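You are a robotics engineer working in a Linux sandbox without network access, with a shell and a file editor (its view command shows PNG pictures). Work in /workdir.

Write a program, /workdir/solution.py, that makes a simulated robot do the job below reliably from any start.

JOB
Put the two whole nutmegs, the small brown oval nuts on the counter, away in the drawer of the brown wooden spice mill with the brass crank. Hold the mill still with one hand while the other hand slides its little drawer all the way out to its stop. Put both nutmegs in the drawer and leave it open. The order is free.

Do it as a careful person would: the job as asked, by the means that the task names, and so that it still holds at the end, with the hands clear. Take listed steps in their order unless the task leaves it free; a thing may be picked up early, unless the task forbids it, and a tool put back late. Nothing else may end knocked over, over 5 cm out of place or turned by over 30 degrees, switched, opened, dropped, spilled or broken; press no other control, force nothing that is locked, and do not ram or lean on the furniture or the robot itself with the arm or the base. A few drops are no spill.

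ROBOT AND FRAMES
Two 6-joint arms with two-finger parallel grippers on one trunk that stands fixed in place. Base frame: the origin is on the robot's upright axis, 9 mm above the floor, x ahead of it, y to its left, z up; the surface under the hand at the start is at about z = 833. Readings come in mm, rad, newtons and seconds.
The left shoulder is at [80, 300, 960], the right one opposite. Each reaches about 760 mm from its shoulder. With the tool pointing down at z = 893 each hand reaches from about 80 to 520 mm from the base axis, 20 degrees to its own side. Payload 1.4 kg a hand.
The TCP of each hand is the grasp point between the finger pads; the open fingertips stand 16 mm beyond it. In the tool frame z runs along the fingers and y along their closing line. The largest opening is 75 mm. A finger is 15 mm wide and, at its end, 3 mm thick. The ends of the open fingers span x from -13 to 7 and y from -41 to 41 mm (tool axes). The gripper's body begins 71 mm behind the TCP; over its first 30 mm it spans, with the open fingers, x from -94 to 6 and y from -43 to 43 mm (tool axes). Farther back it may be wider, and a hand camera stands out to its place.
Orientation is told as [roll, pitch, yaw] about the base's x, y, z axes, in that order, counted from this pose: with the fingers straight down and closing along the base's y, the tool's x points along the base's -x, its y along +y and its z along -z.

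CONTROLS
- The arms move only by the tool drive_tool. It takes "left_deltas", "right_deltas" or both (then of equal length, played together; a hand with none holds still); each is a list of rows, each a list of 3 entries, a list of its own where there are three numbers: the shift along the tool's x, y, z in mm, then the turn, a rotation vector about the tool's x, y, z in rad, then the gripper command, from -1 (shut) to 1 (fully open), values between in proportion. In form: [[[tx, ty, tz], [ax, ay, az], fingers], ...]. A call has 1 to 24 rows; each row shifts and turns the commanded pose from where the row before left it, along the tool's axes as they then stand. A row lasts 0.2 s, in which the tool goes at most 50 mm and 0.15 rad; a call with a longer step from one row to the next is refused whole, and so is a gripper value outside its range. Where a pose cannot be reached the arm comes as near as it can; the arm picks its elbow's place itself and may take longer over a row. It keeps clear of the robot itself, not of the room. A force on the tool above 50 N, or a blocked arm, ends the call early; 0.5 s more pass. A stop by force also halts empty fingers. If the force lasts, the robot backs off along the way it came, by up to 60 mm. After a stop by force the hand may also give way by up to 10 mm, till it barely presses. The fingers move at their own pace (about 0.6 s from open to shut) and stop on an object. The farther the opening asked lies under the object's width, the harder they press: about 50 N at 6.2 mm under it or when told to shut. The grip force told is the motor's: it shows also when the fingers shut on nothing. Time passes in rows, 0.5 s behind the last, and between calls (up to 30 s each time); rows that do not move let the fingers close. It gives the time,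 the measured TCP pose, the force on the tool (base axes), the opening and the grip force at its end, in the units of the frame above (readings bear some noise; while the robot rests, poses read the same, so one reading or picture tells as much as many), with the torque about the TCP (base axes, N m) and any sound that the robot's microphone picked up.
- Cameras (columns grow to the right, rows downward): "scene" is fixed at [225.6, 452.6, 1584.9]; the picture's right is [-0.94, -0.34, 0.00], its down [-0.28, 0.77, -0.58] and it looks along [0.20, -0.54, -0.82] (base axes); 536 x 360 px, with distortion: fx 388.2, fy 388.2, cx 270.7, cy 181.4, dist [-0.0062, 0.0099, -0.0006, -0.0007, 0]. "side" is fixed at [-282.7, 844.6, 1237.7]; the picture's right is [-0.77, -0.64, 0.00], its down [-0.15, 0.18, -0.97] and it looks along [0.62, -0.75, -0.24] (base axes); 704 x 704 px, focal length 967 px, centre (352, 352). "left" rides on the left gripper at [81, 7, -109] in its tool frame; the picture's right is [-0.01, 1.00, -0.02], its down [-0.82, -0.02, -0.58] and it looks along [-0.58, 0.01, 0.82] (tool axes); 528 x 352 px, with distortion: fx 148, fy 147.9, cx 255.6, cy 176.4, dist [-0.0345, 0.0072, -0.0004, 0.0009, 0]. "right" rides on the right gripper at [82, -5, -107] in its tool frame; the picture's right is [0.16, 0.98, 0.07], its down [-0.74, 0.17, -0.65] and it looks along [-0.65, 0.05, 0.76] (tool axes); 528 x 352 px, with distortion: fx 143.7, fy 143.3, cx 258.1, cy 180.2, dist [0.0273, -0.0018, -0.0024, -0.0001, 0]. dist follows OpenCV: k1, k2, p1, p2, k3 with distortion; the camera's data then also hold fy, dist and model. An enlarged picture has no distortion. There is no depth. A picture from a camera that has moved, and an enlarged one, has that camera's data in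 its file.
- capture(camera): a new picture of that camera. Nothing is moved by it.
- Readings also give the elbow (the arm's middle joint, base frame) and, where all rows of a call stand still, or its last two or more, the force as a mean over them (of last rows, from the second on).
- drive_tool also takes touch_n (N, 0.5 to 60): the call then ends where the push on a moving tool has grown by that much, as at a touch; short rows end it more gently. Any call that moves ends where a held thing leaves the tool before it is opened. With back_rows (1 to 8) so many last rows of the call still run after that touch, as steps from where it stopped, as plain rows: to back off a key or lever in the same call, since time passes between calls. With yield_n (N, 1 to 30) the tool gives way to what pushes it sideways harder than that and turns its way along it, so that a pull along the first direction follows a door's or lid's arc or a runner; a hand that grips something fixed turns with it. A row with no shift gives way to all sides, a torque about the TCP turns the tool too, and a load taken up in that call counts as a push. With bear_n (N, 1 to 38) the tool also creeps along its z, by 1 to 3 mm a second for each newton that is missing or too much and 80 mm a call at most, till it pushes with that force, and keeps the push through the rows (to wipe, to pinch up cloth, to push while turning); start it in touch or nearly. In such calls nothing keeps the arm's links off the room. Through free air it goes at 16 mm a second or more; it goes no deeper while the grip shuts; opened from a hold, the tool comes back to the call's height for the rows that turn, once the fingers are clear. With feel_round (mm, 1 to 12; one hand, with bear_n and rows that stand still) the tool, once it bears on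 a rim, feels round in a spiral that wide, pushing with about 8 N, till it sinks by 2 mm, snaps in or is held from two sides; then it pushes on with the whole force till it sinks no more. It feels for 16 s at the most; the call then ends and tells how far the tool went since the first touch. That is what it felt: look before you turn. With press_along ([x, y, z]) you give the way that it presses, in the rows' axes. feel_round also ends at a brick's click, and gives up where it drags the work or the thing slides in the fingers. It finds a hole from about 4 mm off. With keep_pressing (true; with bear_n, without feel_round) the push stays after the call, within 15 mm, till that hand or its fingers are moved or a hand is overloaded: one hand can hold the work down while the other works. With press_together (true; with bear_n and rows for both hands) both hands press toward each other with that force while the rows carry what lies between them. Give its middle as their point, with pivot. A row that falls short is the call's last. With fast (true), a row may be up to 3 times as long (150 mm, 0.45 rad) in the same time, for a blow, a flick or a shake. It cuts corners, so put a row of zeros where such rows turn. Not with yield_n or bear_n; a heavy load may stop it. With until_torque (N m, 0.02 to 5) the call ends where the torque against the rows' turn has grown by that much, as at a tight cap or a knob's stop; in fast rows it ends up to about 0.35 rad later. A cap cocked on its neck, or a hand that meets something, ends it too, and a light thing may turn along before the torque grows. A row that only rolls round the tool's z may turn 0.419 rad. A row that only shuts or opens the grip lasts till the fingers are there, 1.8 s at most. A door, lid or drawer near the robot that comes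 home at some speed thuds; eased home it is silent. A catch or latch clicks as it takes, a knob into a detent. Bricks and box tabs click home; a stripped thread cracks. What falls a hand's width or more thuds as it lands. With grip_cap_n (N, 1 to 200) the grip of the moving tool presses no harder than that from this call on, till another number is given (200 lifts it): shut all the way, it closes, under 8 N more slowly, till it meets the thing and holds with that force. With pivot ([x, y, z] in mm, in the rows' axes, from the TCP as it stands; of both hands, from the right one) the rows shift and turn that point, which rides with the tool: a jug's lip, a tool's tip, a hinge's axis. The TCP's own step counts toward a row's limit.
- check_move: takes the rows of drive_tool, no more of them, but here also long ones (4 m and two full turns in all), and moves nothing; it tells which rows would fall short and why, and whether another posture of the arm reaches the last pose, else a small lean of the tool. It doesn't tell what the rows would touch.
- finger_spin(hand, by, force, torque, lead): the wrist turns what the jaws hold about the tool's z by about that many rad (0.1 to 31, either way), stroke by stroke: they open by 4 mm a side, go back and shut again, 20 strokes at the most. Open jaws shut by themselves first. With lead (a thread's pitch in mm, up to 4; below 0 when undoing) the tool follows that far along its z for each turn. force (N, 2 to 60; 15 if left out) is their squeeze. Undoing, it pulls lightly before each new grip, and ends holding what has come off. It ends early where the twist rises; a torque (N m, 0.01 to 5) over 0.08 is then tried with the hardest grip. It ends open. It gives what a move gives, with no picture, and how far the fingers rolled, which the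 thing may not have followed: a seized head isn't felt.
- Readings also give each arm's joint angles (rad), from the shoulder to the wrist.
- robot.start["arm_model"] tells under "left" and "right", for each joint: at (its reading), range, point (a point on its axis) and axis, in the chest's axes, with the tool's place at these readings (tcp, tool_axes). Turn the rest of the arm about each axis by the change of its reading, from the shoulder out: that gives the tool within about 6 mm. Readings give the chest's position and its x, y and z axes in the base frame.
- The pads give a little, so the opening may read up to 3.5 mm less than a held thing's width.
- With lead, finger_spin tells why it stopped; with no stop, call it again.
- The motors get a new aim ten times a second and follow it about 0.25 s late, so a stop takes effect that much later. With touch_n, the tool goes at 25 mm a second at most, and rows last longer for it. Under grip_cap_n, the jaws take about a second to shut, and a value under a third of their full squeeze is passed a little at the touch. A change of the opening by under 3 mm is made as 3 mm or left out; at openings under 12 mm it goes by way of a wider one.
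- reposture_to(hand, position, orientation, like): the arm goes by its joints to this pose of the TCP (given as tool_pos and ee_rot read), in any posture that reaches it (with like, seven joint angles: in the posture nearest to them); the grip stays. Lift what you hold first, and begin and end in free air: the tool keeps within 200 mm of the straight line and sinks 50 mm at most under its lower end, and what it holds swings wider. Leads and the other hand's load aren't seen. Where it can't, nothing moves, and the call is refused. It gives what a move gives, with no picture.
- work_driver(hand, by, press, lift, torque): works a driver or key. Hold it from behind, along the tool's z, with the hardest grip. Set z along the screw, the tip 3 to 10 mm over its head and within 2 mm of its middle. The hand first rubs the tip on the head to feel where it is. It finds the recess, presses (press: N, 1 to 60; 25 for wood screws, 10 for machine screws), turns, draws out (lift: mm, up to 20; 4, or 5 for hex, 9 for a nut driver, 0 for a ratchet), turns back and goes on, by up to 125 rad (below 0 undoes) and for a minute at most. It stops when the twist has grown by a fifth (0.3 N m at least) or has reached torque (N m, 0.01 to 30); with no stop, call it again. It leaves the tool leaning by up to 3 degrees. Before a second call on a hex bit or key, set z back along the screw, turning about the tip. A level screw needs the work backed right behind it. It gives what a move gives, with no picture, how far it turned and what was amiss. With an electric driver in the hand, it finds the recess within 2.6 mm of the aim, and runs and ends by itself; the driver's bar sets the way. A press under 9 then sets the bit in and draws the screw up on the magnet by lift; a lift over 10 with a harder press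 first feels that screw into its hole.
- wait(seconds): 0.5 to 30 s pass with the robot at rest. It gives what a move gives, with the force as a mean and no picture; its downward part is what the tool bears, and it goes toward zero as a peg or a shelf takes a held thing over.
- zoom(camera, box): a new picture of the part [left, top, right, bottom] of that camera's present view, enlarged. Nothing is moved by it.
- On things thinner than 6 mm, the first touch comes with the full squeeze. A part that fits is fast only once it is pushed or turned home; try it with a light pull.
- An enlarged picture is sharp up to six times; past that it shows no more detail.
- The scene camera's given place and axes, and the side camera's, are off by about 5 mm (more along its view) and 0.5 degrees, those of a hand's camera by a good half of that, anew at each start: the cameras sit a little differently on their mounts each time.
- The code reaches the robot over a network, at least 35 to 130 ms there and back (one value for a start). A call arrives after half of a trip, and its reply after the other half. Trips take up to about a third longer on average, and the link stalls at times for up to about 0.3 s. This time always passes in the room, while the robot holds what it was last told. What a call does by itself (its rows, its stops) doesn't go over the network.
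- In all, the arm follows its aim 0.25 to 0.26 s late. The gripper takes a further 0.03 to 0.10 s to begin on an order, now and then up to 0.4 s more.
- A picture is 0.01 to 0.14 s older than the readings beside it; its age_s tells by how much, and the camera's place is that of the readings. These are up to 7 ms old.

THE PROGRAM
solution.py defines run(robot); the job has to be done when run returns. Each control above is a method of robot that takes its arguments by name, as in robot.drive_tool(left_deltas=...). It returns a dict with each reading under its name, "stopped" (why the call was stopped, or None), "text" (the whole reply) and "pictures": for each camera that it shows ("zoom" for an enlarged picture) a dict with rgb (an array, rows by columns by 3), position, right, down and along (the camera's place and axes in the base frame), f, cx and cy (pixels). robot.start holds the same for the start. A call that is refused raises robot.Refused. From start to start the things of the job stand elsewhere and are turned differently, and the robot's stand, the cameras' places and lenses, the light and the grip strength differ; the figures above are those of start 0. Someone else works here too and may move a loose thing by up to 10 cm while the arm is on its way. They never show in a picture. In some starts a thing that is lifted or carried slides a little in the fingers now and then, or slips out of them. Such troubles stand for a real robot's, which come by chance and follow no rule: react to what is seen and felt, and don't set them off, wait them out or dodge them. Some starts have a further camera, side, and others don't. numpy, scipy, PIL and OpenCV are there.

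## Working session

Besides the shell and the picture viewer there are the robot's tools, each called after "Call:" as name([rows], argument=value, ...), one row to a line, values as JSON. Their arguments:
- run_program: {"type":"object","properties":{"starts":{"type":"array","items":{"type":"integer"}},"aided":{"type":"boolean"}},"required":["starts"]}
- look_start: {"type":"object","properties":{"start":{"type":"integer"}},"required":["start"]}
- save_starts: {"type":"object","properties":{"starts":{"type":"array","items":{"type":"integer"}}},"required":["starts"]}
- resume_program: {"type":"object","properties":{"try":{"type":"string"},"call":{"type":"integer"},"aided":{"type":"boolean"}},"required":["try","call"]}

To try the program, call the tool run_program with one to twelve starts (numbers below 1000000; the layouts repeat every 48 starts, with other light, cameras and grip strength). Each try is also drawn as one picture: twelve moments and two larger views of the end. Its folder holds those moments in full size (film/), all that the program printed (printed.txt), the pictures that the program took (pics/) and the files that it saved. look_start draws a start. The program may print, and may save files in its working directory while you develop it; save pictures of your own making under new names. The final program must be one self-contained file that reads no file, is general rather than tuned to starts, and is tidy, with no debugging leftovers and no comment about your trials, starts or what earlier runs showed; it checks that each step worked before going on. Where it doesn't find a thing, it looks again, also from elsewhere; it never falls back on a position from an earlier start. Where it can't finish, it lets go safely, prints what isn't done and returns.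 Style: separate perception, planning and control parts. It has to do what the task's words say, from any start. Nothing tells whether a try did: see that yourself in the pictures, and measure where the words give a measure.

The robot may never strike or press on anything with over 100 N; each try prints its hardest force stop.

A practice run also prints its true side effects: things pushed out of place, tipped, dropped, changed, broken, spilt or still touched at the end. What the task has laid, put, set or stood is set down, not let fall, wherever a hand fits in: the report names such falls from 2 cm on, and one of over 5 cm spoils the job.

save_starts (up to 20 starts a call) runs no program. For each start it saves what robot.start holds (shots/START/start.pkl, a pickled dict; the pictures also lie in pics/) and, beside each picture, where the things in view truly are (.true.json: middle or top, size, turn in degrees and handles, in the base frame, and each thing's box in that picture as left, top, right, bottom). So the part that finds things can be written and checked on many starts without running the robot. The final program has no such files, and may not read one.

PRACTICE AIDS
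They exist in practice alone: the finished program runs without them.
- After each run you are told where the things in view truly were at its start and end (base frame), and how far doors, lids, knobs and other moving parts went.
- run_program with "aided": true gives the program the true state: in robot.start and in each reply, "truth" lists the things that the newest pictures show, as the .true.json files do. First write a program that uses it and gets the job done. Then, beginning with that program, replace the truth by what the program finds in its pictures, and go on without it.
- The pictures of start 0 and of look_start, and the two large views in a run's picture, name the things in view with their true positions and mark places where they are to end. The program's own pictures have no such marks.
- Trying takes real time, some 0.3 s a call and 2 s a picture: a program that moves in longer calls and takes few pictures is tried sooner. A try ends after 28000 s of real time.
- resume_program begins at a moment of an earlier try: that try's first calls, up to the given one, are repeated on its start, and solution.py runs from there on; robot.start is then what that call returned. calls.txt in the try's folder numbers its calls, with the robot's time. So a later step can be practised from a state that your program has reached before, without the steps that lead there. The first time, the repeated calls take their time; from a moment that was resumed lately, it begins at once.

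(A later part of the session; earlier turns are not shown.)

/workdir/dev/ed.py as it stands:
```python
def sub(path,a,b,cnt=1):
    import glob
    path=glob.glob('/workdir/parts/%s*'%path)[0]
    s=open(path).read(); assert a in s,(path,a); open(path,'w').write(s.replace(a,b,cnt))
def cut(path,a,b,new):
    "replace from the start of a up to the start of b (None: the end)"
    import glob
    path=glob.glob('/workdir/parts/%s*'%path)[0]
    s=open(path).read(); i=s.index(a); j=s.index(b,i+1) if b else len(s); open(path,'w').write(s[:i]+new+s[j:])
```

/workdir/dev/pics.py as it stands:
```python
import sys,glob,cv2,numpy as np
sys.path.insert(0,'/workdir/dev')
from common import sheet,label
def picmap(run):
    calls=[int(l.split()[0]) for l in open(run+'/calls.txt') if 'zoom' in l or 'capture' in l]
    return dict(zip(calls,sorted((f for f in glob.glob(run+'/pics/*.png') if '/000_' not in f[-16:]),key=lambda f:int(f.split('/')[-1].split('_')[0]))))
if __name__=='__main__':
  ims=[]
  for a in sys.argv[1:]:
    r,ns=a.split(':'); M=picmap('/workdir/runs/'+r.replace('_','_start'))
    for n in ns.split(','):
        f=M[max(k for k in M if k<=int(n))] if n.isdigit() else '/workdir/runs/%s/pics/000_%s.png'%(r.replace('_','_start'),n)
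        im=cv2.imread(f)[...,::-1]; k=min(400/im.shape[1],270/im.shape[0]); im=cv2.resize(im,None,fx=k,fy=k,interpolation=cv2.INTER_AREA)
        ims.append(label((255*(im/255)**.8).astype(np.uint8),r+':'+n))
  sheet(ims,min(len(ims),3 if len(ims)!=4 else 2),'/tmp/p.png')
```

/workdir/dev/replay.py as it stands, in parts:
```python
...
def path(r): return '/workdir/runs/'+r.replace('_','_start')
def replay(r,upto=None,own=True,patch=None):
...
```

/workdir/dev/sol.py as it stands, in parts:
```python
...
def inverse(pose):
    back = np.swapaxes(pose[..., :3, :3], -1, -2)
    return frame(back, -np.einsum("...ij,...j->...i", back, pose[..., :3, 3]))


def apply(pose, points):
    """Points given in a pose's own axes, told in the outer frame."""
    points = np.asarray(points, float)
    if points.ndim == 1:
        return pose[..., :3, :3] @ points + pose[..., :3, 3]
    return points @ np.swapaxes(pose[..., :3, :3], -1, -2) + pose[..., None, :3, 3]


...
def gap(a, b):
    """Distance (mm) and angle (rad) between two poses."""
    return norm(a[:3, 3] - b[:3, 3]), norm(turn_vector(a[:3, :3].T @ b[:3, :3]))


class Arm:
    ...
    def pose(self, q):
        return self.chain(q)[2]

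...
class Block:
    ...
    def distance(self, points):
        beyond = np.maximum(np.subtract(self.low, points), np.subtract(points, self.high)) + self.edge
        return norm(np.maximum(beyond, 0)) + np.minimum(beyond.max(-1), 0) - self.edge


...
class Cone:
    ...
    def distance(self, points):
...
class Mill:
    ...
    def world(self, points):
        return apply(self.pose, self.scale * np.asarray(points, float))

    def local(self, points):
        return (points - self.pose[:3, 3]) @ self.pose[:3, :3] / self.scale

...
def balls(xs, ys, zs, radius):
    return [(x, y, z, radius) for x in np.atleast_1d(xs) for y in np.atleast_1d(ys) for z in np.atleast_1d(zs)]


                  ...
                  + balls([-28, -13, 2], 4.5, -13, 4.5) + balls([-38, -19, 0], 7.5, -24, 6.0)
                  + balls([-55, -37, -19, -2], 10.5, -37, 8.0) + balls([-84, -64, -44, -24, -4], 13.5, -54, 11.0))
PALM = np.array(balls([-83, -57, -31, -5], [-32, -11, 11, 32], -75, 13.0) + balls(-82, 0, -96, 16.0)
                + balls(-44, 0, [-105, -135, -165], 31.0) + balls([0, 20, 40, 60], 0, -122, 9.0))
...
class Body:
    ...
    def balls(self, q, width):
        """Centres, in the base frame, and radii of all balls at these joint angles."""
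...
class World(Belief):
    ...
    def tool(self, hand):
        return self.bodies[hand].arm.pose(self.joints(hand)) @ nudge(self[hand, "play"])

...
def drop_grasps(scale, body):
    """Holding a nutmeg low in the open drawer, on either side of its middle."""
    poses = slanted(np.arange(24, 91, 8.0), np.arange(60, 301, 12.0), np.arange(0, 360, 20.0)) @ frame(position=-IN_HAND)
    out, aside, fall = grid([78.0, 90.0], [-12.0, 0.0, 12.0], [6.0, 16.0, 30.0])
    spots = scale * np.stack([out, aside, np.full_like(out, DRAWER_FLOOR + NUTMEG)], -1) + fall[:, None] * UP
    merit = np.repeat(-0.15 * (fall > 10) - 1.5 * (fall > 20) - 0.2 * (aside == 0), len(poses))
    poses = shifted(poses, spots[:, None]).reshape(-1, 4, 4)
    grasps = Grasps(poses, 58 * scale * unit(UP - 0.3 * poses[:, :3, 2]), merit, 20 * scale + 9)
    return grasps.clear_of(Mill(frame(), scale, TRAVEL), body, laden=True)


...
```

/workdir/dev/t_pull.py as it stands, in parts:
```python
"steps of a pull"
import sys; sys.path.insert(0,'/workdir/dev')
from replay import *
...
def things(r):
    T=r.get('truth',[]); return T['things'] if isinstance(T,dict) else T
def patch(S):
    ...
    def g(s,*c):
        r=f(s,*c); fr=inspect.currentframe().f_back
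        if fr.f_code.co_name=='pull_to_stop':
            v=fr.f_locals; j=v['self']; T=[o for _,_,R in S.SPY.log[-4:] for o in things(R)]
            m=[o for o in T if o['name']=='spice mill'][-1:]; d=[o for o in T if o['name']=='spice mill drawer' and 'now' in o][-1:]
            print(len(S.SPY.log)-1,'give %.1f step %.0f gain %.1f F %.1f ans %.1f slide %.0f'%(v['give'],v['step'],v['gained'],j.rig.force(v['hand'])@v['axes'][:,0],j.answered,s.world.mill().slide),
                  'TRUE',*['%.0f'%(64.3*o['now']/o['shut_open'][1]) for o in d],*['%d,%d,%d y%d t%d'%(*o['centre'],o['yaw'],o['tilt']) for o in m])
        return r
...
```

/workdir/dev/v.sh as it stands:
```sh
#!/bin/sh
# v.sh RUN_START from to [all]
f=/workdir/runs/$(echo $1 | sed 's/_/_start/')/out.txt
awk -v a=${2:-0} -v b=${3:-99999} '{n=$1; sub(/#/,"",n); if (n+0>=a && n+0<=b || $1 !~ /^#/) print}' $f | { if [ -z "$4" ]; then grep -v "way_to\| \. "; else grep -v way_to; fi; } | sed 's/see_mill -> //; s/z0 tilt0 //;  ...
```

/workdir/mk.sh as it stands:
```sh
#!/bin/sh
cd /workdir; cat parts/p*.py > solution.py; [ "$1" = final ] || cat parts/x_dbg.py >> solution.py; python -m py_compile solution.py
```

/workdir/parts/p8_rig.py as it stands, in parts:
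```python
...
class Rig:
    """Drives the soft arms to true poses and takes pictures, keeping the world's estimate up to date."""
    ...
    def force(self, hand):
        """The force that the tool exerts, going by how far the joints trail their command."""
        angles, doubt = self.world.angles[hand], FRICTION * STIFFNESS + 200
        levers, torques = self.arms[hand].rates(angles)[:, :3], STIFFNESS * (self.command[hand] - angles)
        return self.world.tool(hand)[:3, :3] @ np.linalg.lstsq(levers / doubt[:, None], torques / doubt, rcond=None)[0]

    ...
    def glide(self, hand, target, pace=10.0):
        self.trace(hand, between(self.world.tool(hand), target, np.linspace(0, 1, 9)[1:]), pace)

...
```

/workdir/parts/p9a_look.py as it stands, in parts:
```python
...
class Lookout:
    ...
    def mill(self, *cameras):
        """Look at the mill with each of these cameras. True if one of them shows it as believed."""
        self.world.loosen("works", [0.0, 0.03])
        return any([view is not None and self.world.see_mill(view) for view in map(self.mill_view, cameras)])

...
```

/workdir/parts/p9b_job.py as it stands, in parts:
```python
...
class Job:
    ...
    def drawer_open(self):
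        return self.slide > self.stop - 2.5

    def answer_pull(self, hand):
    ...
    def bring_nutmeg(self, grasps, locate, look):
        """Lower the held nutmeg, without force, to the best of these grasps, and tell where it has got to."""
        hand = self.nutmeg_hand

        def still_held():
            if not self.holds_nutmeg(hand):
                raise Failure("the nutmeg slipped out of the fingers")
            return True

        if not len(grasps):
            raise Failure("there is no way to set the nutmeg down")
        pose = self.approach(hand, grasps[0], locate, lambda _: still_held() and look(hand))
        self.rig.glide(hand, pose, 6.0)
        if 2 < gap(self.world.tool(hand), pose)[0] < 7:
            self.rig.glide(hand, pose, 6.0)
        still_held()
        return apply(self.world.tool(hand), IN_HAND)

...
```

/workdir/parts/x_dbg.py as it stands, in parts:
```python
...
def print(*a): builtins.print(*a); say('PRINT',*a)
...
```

```bash
cd /workdir && dev/v.sh 016_113 137 156 all; dev/v.sh 016_118 154 170 all
```

```text
 #137  l n19 t208 [510.3 -179.1 1018.4] F [-10.8 9.7 -3.7] w 20.4 15 
 #138 left 186/0.81 slide 64.5 [-11.1 -5.3 1.2] drawer 68/68 
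 #139  l n1 t211 [507.9 -182.5 1014.2] F [1.4 -1.3 0.4] w 20.4 16 
 #139 3.2 mm 0.5 
 #140 left 204/0.91 slide 64.6 [-11 -5.4 1.1] drawer 68/68 
 #141  l n6 t213 [513.3 -186.7 985.8] F [-6.1 6 -0.1] w 20.4 16 
 #141 1.7 mm 0.3 
 #142 left 185/0.89 slide 64.8 [-10.9 -5.6 1] drawer 68/68 
 #143  l n8 t216 [514.5 -194.9 955.4] F [-7.2 8.6 0.1] w 20.4 16 
#144  l n4 t217 [515 -194.4 953.8] F [0.5 -0.5 -1.2] w 20.4 16 
#145  l n3 t219 [515.4 -195.5 955.5] F [2.1 -0.2 0.1] w 29.2 0 
#146  l n9 t221 [509.2 -181.2 1007.3] F [2 -2.3 -3.1] w 29.2 0 
#147  l n1 t222 [510.8 -181 1019.5] F [-3.4 1.4 -3.2] w 29.2 0 
#147 4.4 mm 0.3 
#147 answer_pull -> 0.0 
#148  l n22 t227 [226.6 334.2 1031.7] F [3.7 -0.6 2.5] w 29.2 0 
#149 scene 292/0.96 slide 62.1 @452,-263,126 [-10.9 -6.4 1.1] drawer 65/68 
#149 see_drawer -> True 62.1 
#150 right 254/0.96 slide 61.2 [-11 -6.3 1] drawer 65/68 
#150 see_drawer -> False 61.2 
#151 left 75/0.93 slide 61.4 [-10.9 -6.4 1] drawer 65/68 
#151 see_drawer -> True 61.4 
#152 side 243/0.79 slide 56.6 [-10.9 -6.3 1] drawer 65/68 
#152 see_drawer -> True 56.6 
#152 drawer_reading -> 61.4 
#152 put_nutmeg_in -> spot [89.2 12.9 27.6] 
#152 inspect 
 #153 scene 287/0.94 slide 61.9 [-10.9 -6.3 1] drawer 65/68 
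 #154 side 239/0.78 slide 62.2 [-10.9 -6.2 1.1] drawer 65/68 
 #155 left 71/0.87 slide 62.1 [-10.9 -6.3 1.1] drawer 65/68 
 #156 right 255/0.96 slide 62.0 [-10.9 -6.2 1.1] drawer 65/68 
 #154  l n24 t225 [524.3 82.5 955] F [7 -1.8 3.1] w 21.2 19 
 #155  l n9 t227 [547.3 43.4 959.3] F [-10.2 3.3 -1.1] w 21.2 18 
 #156 left 160/0.83 slide 64.0 [0.4 -5.7 0.3] yaw-1 drawer 65/65 
 #157  l n1 t228 [546.3 38.3 958.7] F [-9.7 3.8 -2.7] w 21.2 19 
 #157 0.6 mm 0.3 
 #158 left 145/0.81 slide 63.9 [0.4 -5.6 0.3] yaw-1 drawer 65/65 
 #159  l n6 t230 [546.4 33 928.4] F [2.2 0.7 2.2] w 21.2 19 
 #159 1.2 mm 0.3 
 #160 left 112/0.92 slide 63.9 [0.4 -5.6 0.3] yaw-1 drawer 65/65 
 #161  l n8 t233 [549.8 27 903.9] F [1.5 0.6 3.4] w 20.6 17 
 #162  l n1 t234 [550.8 23.8 903.6] F [6.6 -0.3 4.3] w 20.6 17 
#163  l n6 t236 [551.2 24.5 904.1] F [-5.1 1 -1.1] w 20.6 16 
#164  l n3 t238 [551.4 24.6 904.3] F [-0.2 -0.6 -0.2] w 29.8 0 
#165  l n9 t240 [545.7 38.6 956.3] F [-3.3 0.3 -1.9] w 29.8 0 
#165 1.5 mm 0.1 
#165 answer_pull -> 0.0 
#166  l n16 t244 [220.2 334.8 1028.7] F [2.2 -2 4.1] w 29.8 0 
#167 scene 299/0.95 slide 61.2 [0.4 -5.5 0.3] yaw-1 drawer 62/65 
#167 see_drawer -> True 61.2 
#168 right 265/0.95 slide 60.8 [0.3 -5.6 0.3] yaw-1 drawer 62/65 
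#168 see_drawer -> True 60.8 
#169 left 261/0.93 slide 60.8 [0.3 -5.6 0.5] yaw-1 drawer 62/65 
#169 see_drawer -> True 60.8 
#170 side 80/0.93 slide 60.5 [0.3 -5.6 0.5] yaw-1 drawer 62/65 
#170 see_drawer -> True 60.5 
#170 drawer_reading -> 60.8 
#170 put_nutmeg_in -> spot [74.1 -2 19.3] 
#170 open_drawer 
 #170 opening -> l m-0.2 n1 d0 t0 
 #170 clearing -> None 
 #170 take_mill 
 #170 approach left merit -0.2 z[0.7 -0.3 -0.7] y[-0.1 0.9 -0.5]
```

```bash
cd /workdir && cat parts/x_dbg.py; cat dev/ev.py
```

```text
import pickle, builtins, time, traceback
np.set_printoptions(precision=1,suppress=True,linewidth=200)
_out=open("out.txt","w"); SPY=None; _depth=[0]
def say(*a): builtins.print(' '*_depth[0]+'#%d'%(len(SPY.log)-1 if SPY else 0),*a,file=_out,flush=True)
def print(*a): builtins.print(*a); say('PRINT',*a)
def things(r):
    T=r.get('truth',[]); return T['things'] if isinstance(T,dict) else T
class Spy:
    def __init__(s,robot): s.r=robot; s.start=robot.start; s.Refused=robot.Refused; s.log=[('start',{},robot.start)]; s.last=robot.start
    def __getattr__(s,name):
        def call(**kw):
            R=getattr(s.r,name)(**kw); s.log.append((name,kw,{**R,'pictures':{c:{k:v for k,v in p.items() if k!='rgb'} for c,p in R['pictures'].items()}})); s.last=R
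            if name=='drive_tool':
                for h in HANDS:
                    if h+'_deltas' in kw:
                        extra=[l for l in R['text'].split('\n') if not l.startswith(('t:','left_','right_','chest')) and 'joints allow' not in l]
                        say('.' if not extra else '!','%s n%d t%.0f'%(h[0],len(kw[h+'_deltas']),R['t']),np.array(R[h+'_tool_pos']),'F',np.array(R[h+'_contact_force']),'w',R[h+'_width'],int(R[h+'_grip_force']),' | '.join(extra)[:200])
            return R
        return call
_pos=[None]
def mill_err(w):
    T=things(SPY.last); m=[o for o in T if o['name']=='spice mill']; M=w.mill()
    t='z%.0f tilt%.0f slide %.1f'%(w['mill'][2],np.degrees(norm(w['mill'][3:5])),M.slide)
    if m:
        m=m[0]; key=(m['centre'][:2],m['yaw'])
        if key!=_pos[0]: _pos[0]=key; t+=' @%d,%d,%d'%(*key[0],key[1])
        t+=' ERR %s yaw%.0f (foot %d tilt %d) s%.3f'%(M.world([0,0,71.1])-m['centre'],np.degrees(wrap(bearing(M.pose[:3,0])-np.radians(m['yaw']-90))),m['foot_top_z'][0],m['tilt'],M.scale*142.2/m['size'][2])
    for o in T:
        if 'now' in o and 'mill' in o['name'] and o['now']: t+=' %s %.0f/%.0f'%(o['name'][11:],o['now'],o['shut_open'][1])
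    return t
def spy_on(cls,name,before=None,after=None):
    f=getattr(cls,name)
    def g(s,*a,**k):
        if before: say(name,before(s,*a,**k))
        _depth[0]+=bool(before); t=time.process_time()
        try: r=f(s,*a,**k)
        finally: _depth[0]-=bool(before)
        if after: say(name,'->',after(s,r,*a,**k),'' if time.process_time()-t<3 else '[%.0fs]'%(time.process_time()-t))
        return r
    setattr(cls,name,g)
def _haul(P,H,*a):
    o=offset(H.places[-1],H.places[0]); return '%s m%.1f n%d d%d t%d%s'%(H.hand[0],H.grip.merit,len(H.places),norm(o[:2]),np.degrees(o[2]),'' if P.borne(H.places[-1]) else ' AIR')
def nut_err(p):
    N=[np.array(o['centre']) for o in things(SPY.last) if o['name']=='nutmeg']
    return min((p-n for n in N),key=norm) if N else p
_fits=[]
_fm=World.fit_mill
def _fit(s,v):
    r=_fm(s,v); _fits.append('%d/%.2f'%r[1:]); return r
World.fit_mill=_fit
def _pop():
    t=' '.join(_fits); _fits.clear(); return t
for n in 'take_mill lift_mill carry_mill set_mill_down release_mill park_mill pull_drawer open_drawer pick_nutmeg bring_nutmeg recover inspect'.split():
    if hasattr(Job,n): spy_on(Job,n,lambda s,*a,**k:[x for x in a if isinstance(x,str)] or '')
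spy_on(Job,'approach',lambda s,h,g,loc,*a,**k:'%s merit %.1f z%s y%s'%(h,g.merit,(loc()@g.poses)[:3,2],(loc()@g.poses)[:3,1]))
spy_on(Lookout,'survey',lambda s,*a:a)
spy_on(Lookout,'chart',None,lambda s,r,*a:[nut_err(n).round().tolist() for n in s.planner.nutmegs])
spy_on(Lookout,'lock_on',None,lambda s,r,c:'%s %s %s %s'%(c,r,_pop(),mill_err(s.world) if r else ''))
spy_on(Lookout,'nutmeg',None,lambda s,r,c:'%s %s'%(r,nut_err(s.world.nutmeg())))
spy_on(World,'see_mill',None,lambda s,r,v:'%s %s %s %s'%(v.camera,'ok' if r else 'NO',_pop(),mill_err(s) if r else ''))
spy_on(World,'see_drawer',None,lambda s,r,v:'%s %.1f'%(r,s['works'][0]))
spy_on(Planner,'opening',None,_haul); spy_on(Planner,'parking',None,_haul)
spy_on(Planner,'errand',None,lambda s,r:r); spy_on(Planner,'way_to',None,lambda s,r,h,*a:'%s %d'%(h,len(r)))
spy_on(Rig,'move',None,lambda s,r,h,t,*a,**k:'%.1f mm %.1f deg'%(r,np.degrees(gap(s.world.tool(h),t)[1])))
spy_on(World,'feel_counter',lambda s,h:'believed %.1f over'%((apply(s.tool(h),s.bodies[h].hand(s.width[h])[0])[:,2]-s.bodies[h].hand(0)[1]).min()-s.counter()))
spy_on(Job,'pick_nutmeg',None,lambda s,r,h,n:'w %.1f'%(s.world.width[h]))
spy_on(Job,'put_nutmeg_in',None,lambda s,r:'spot %s'%(s.stowed[-1]/s.world.mill().scale-[0,0,25.3]))
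spy_on(Lookout,'strays',None,lambda s,r:r)
spy_on(Planner,'clearing',None,lambda s,r:r)
_run=run
def run(robot):
    global SPY
    SPY=Spy(robot)
    try: _run(SPY); say('END t',[R['t'] for _,_,R in SPY.log if 't' in R][-1],'cpu %.0f'%time.process_time())
    except Exception: say('CRASH',traceback.format_exc()); builtins.print('CRASH')
    finally:
        if type(robot).__name__!='Replay': pickle.dump(SPY.log,open('log.pkl','wb'))
spy_on(Lookout,'drawer_reading',None,lambda s,r:'%.1f'%s.world.mill().slide)
spy_on(Job,'answer_pull',None,lambda s,r,h:'%.1f'%s.answered)
"compact account of aided tries: what truly moved, when"
import sys,re,glob,pickle,numpy as np
def things(r):
    T=r.get('truth',[]); return T['things'] if isinstance(T,dict) else T
def account(d):
    log=pickle.load(open(d+'/log.pkl','rb')); L=open(d+'/out.txt').read().split('\n')
    marks={}
    for l in L:
        m=re.match(r'\s*#(\d+) (take_mill|lift_mill|set_mill_down|release_mill|pull_drawer|pick_nutmeg|bring_nutmeg|recover|survey) (?!->)',l)
        if m: marks[int(m[1])+1]={'take_mill':'take','lift_mill':'LIFT','set_mill_down':'down','release_mill':'rel','pull_drawer':'pull','pick_nutmeg':'pick','bring_nutmeg':'set','recover':'BACK','survey':'survey'}[m[2]]
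    seen=[]; segs=[['start',0,{}]]; nuts={}
    for i,(n,k,R) in enumerate(log):
        if i in marks: segs.append([marks[i],i,{}])
        E=segs[-1][2]
        for o in things(R):
            if 'centre' not in o: continue
            name=o['name']; c=np.array(o['centre'],float)
            v=np.array([o['now'],0,0,0,0]) if 'now' in o else np.array([*c,o.get('yaw',0),o.get('tilt',0)])
            same=[s for s in seen if s[0]==name and s[3]!=i]; s=min(same,key=lambda s:np.linalg.norm(s[2]-c),default=None)
            if s is None or (np.linalg.norm(s[2]-c)>45 and 'mill' not in name and (name!='nutmeg' or sum(t[0]==name for t in seen)<2)): seen.append([name,v,c,i]); continue
            dv=v-s[1]; dv[3]=(dv[3]+180)%360-180; s[1:]=v,c,i
            if name=='nutmeg':
                if segs[-1][0]=='set' and n=='drive_tool':
                    rows=k.get('left_deltas') or k['right_deltas']
                    if rows[0][2]>-.9 and dv[2]<0: E['fall']=[np.array([-dv[2]]),i]
                continue
            if dv.any():
                e=E.setdefault(name.replace('spice ','').replace('mill ',''),[np.zeros(5),i]); e[0]=e[0]+dv
    out=[]
    for name,i,E in segs[1:]:
        t=[]
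        for key,(v,j) in E.items():
            if key=='mill' and name in('LIFT','down'): continue
            if key=='drawer' and abs(v[0])<1: continue
            if key in('drawer','fall') or (key=='crank' and abs(v[0])>3): t.append('%s %d'%(key,v[0]))
            elif key!='crank' and (np.linalg.norm(v[:3])>2 or abs(v[3:]).max()>1): t.append('%s@%d %.0fmm %+d°%s'%(key if key=='mill' else key.upper(),j,np.linalg.norm(v[:3]),v[3],' tilt%+d'%v[4] if abs(v[4])>1 else ''))
        out.append('%s%d%s'%(name,i,'(%s)'%', '.join(t) if t else ''))
    print(d.split('/')[-1].replace('start',''),'L%d:'%(int(d.split('start')[-1])%48),' '.join(out),'|',' '.join(re.sub(r'\s+',' ',l.replace('PRINT ','')) for l in L if re.search('PRINT|END|CRASH',l)))
for a in sys.argv[1:] if __name__=="__main__" else []:
    for d in sorted(glob.glob('/workdir/runs/'+(a.replace('_','_start') if '_' in a else a+'_*')),key=lambda d:int(d.split('start')[-1])):
        try: account(d)
        except FileNotFoundError: print(d,'NO LOG')
```

```bash
cd /workdir && python dev/pics.py 016_113:140,142 016_118:158,160
```

```text
(no output)
```

View /tmp/p.png

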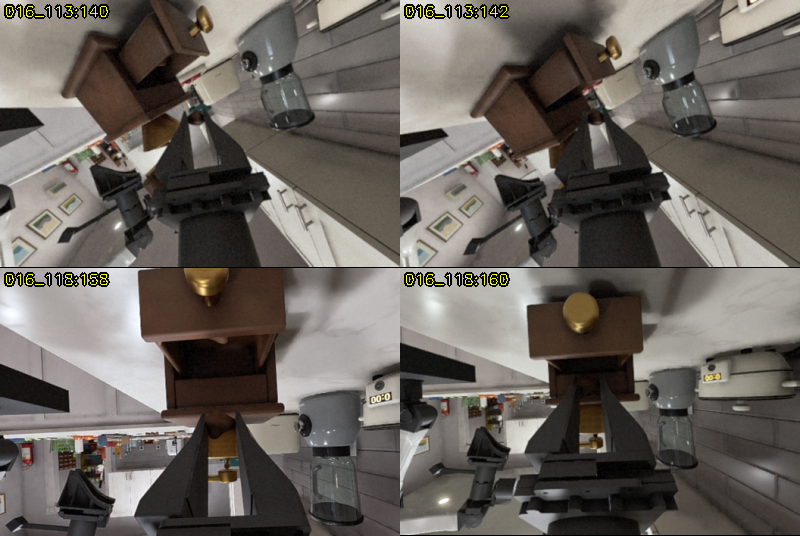

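```bash
cd /workdir && cat > dev/t_near.py <<'E'
"which balls of a hand are nearest which mill parts after calls"
import sys; sys.path.insert(0,'/workdir/dev')
from replay import *
r,ns=sys.argv[1].split(':'); ns=[int(n) for n in ns.split(',')]; h=sys.argv[2]
def patch(S):
    f=S.Rig.take
    def g(s,st):
        f(s,st)
        if S.SPY and len(S.SPY.log)-1 in ns:
            w=s.world; m=w.mill(); c,rad=w.balls(h); out=[]
            for name in S.MILL:
                d=m.distance(c,[n for n in S.MILL if n!=name])-rad; k=d.argmin()
                if d[k]<10: out.append('%s %.1f ball%d%s at%s'%(name,d[k],k,np.round(S.apply(S.inverse(w.tool(h)),c[k])),np.round(m.local(c[k]))))
            T=S.inverse(m.pose)@w.tool(h)
            print(len(S.SPY.log)-1,'nut',np.round(m.local(S.apply(w.tool(h),S.IN_HAND))),'z',np.round(T[:3,2],2),'y',np.round(T[:3,1],2),'F',np.round(s.force(h)@m.pose[:3,:3],1),'; '.join(out),[round(o['now'],1) for o in S.things(st) if o['name']=='spice mill drawer' and 'now' in o])
    S.Rig.take=g
replay(r,max(ns),patch=patch)
E
python dev/t_near.py 016_113:141,143,144,145,146 left & python dev/t_near.py 016_118:159,161,162,163,164,165 left > /tmp/o2; wait; cat /tmp/o2
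```

```text
141 nut [93. 19. 82.] z [-0.3 -0.9 -0.4] y [ 0.8 -0.4  0.3] F [-0.3 10.5  5.7]  [67.7]
143 nut [89. 13. 53.] z [-0.3 -0.9 -0.4] y [ 0.8 -0.4  0.3] F [ 0.1 11.2  5.7] lid 7.9 ball34[-38. -18. -24.] at[68. 37. 90.]; tray 3.4 ball30[  3. -13.  -3.] at[83. 28. 50.] [67.7]
144 nut [90. 13. 51.] z [-0.3 -0.9 -0.4] y [ 0.8 -0.4  0.3] F [-0.2 -1.8 -0.9] lid 8.1 ball34[-38. -18. -24.] at[68. 37. 89.]; front 8.7 ball7[ 3. 13. -3.] at[105.  17.  56.]; tray 2.4 ball33[  2. -15. -13.] at[85. 37. 53.] [67.7]
145 nut [90. 12. 53.] z [-0.3 -0.9 -0.4] y [ 0.8 -0.4  0.3] F [-0.1  1.2  0.4] lid 4.2 ball34[-38. -22. -24.] at[64. 38. 89.]; front 7.6 ball4[ 4. 17.  6.] at[106.   8.  55.]; tray 2.6 ball33[  2. -19. -13.] at[81. 37. 53.] [65.1]
146 nut [ 93.  26. 103.] z [-0.3 -0.9 -0.4] y [ 0.8 -0.4  0.3] F [  0.1 -22.9 -11.3]  [65.1]
159 nut [84.  1. 69.] z [-0.8  0.  -0.6] y [-0. -1.  0.] F [4.9 3.7 9.7]  [64.9]
161 nut [78. -1. 45.] z [-0.8 -0.  -0.6] y [-0. -1.  0.] F [4.1 3.4 6.6]  [64.9]
162 nut [74. -2. 45.] z [-0.8 -0.  -0.6] y [-0. -1.  0.] F [-0.6  0.  -1.9]  [61.7]
163 nut [75. -2. 45.] z [-0.8 -0.  -0.6] y [-0. -1.  0.] F [-1.2  0.  -2.8]  [61.5]
164 nut [75. -3. 45.] z [-0.8 -0.  -0.6] y [-0. -1.  0.] F [-0.3  0.  -0.2] tray 7.8 ball10[  2.  19. -13.] at[ 93. -22.  56.] [61.5]
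165 nut [89.  1. 97.] z [-0.8  0.  -0.6] y [-0. -1. -0.] F [-12.2  -8.3 -17.5]  [61.5]
```

```bash
cd /workdir && cat > /tmp/e.py <<'E'
import sys; sys.path.insert(0,'/workdir/dev')
from ed import *
sub('p9b','''        if 2 < gap(self.world.tool(hand), pose)[0] < 7:
            self.rig.glide(hand, pose, 6.0)
''','')
sub('p9b','''        return self.slide > self.stop - 2.5
''','''        """Whether the drawer is at its stop; between the two nutmegs a little less will do."""
        return self.slide > self.stop - (5.0 if len(self.stowed) == 1 else 2.0)
''')
sub('p6','1.5 * (fall > 20)','2.5 * (fall > 20)')
sub('p2','''                  + balls([-55, -37, -19, -2], 10.5, -37, 8.0) + balls([-84, -64, -44, -24, -4], 13.5, -54, 11.0))''',
'''                  + balls([-55, -37, -19, -2], 10.5, -37, 8.0) + balls([-84, -64, -44, -24, -4], 13.5, -54, 11.0)
                  + balls(3.5, 3, 1.5, 3.0) + balls(2.5, 4, -8, 4.0) + balls(1, 6, -18.5, 5.5))''')
E
python /tmp/e.py && ./mk.sh
```

```text
(no output)
```

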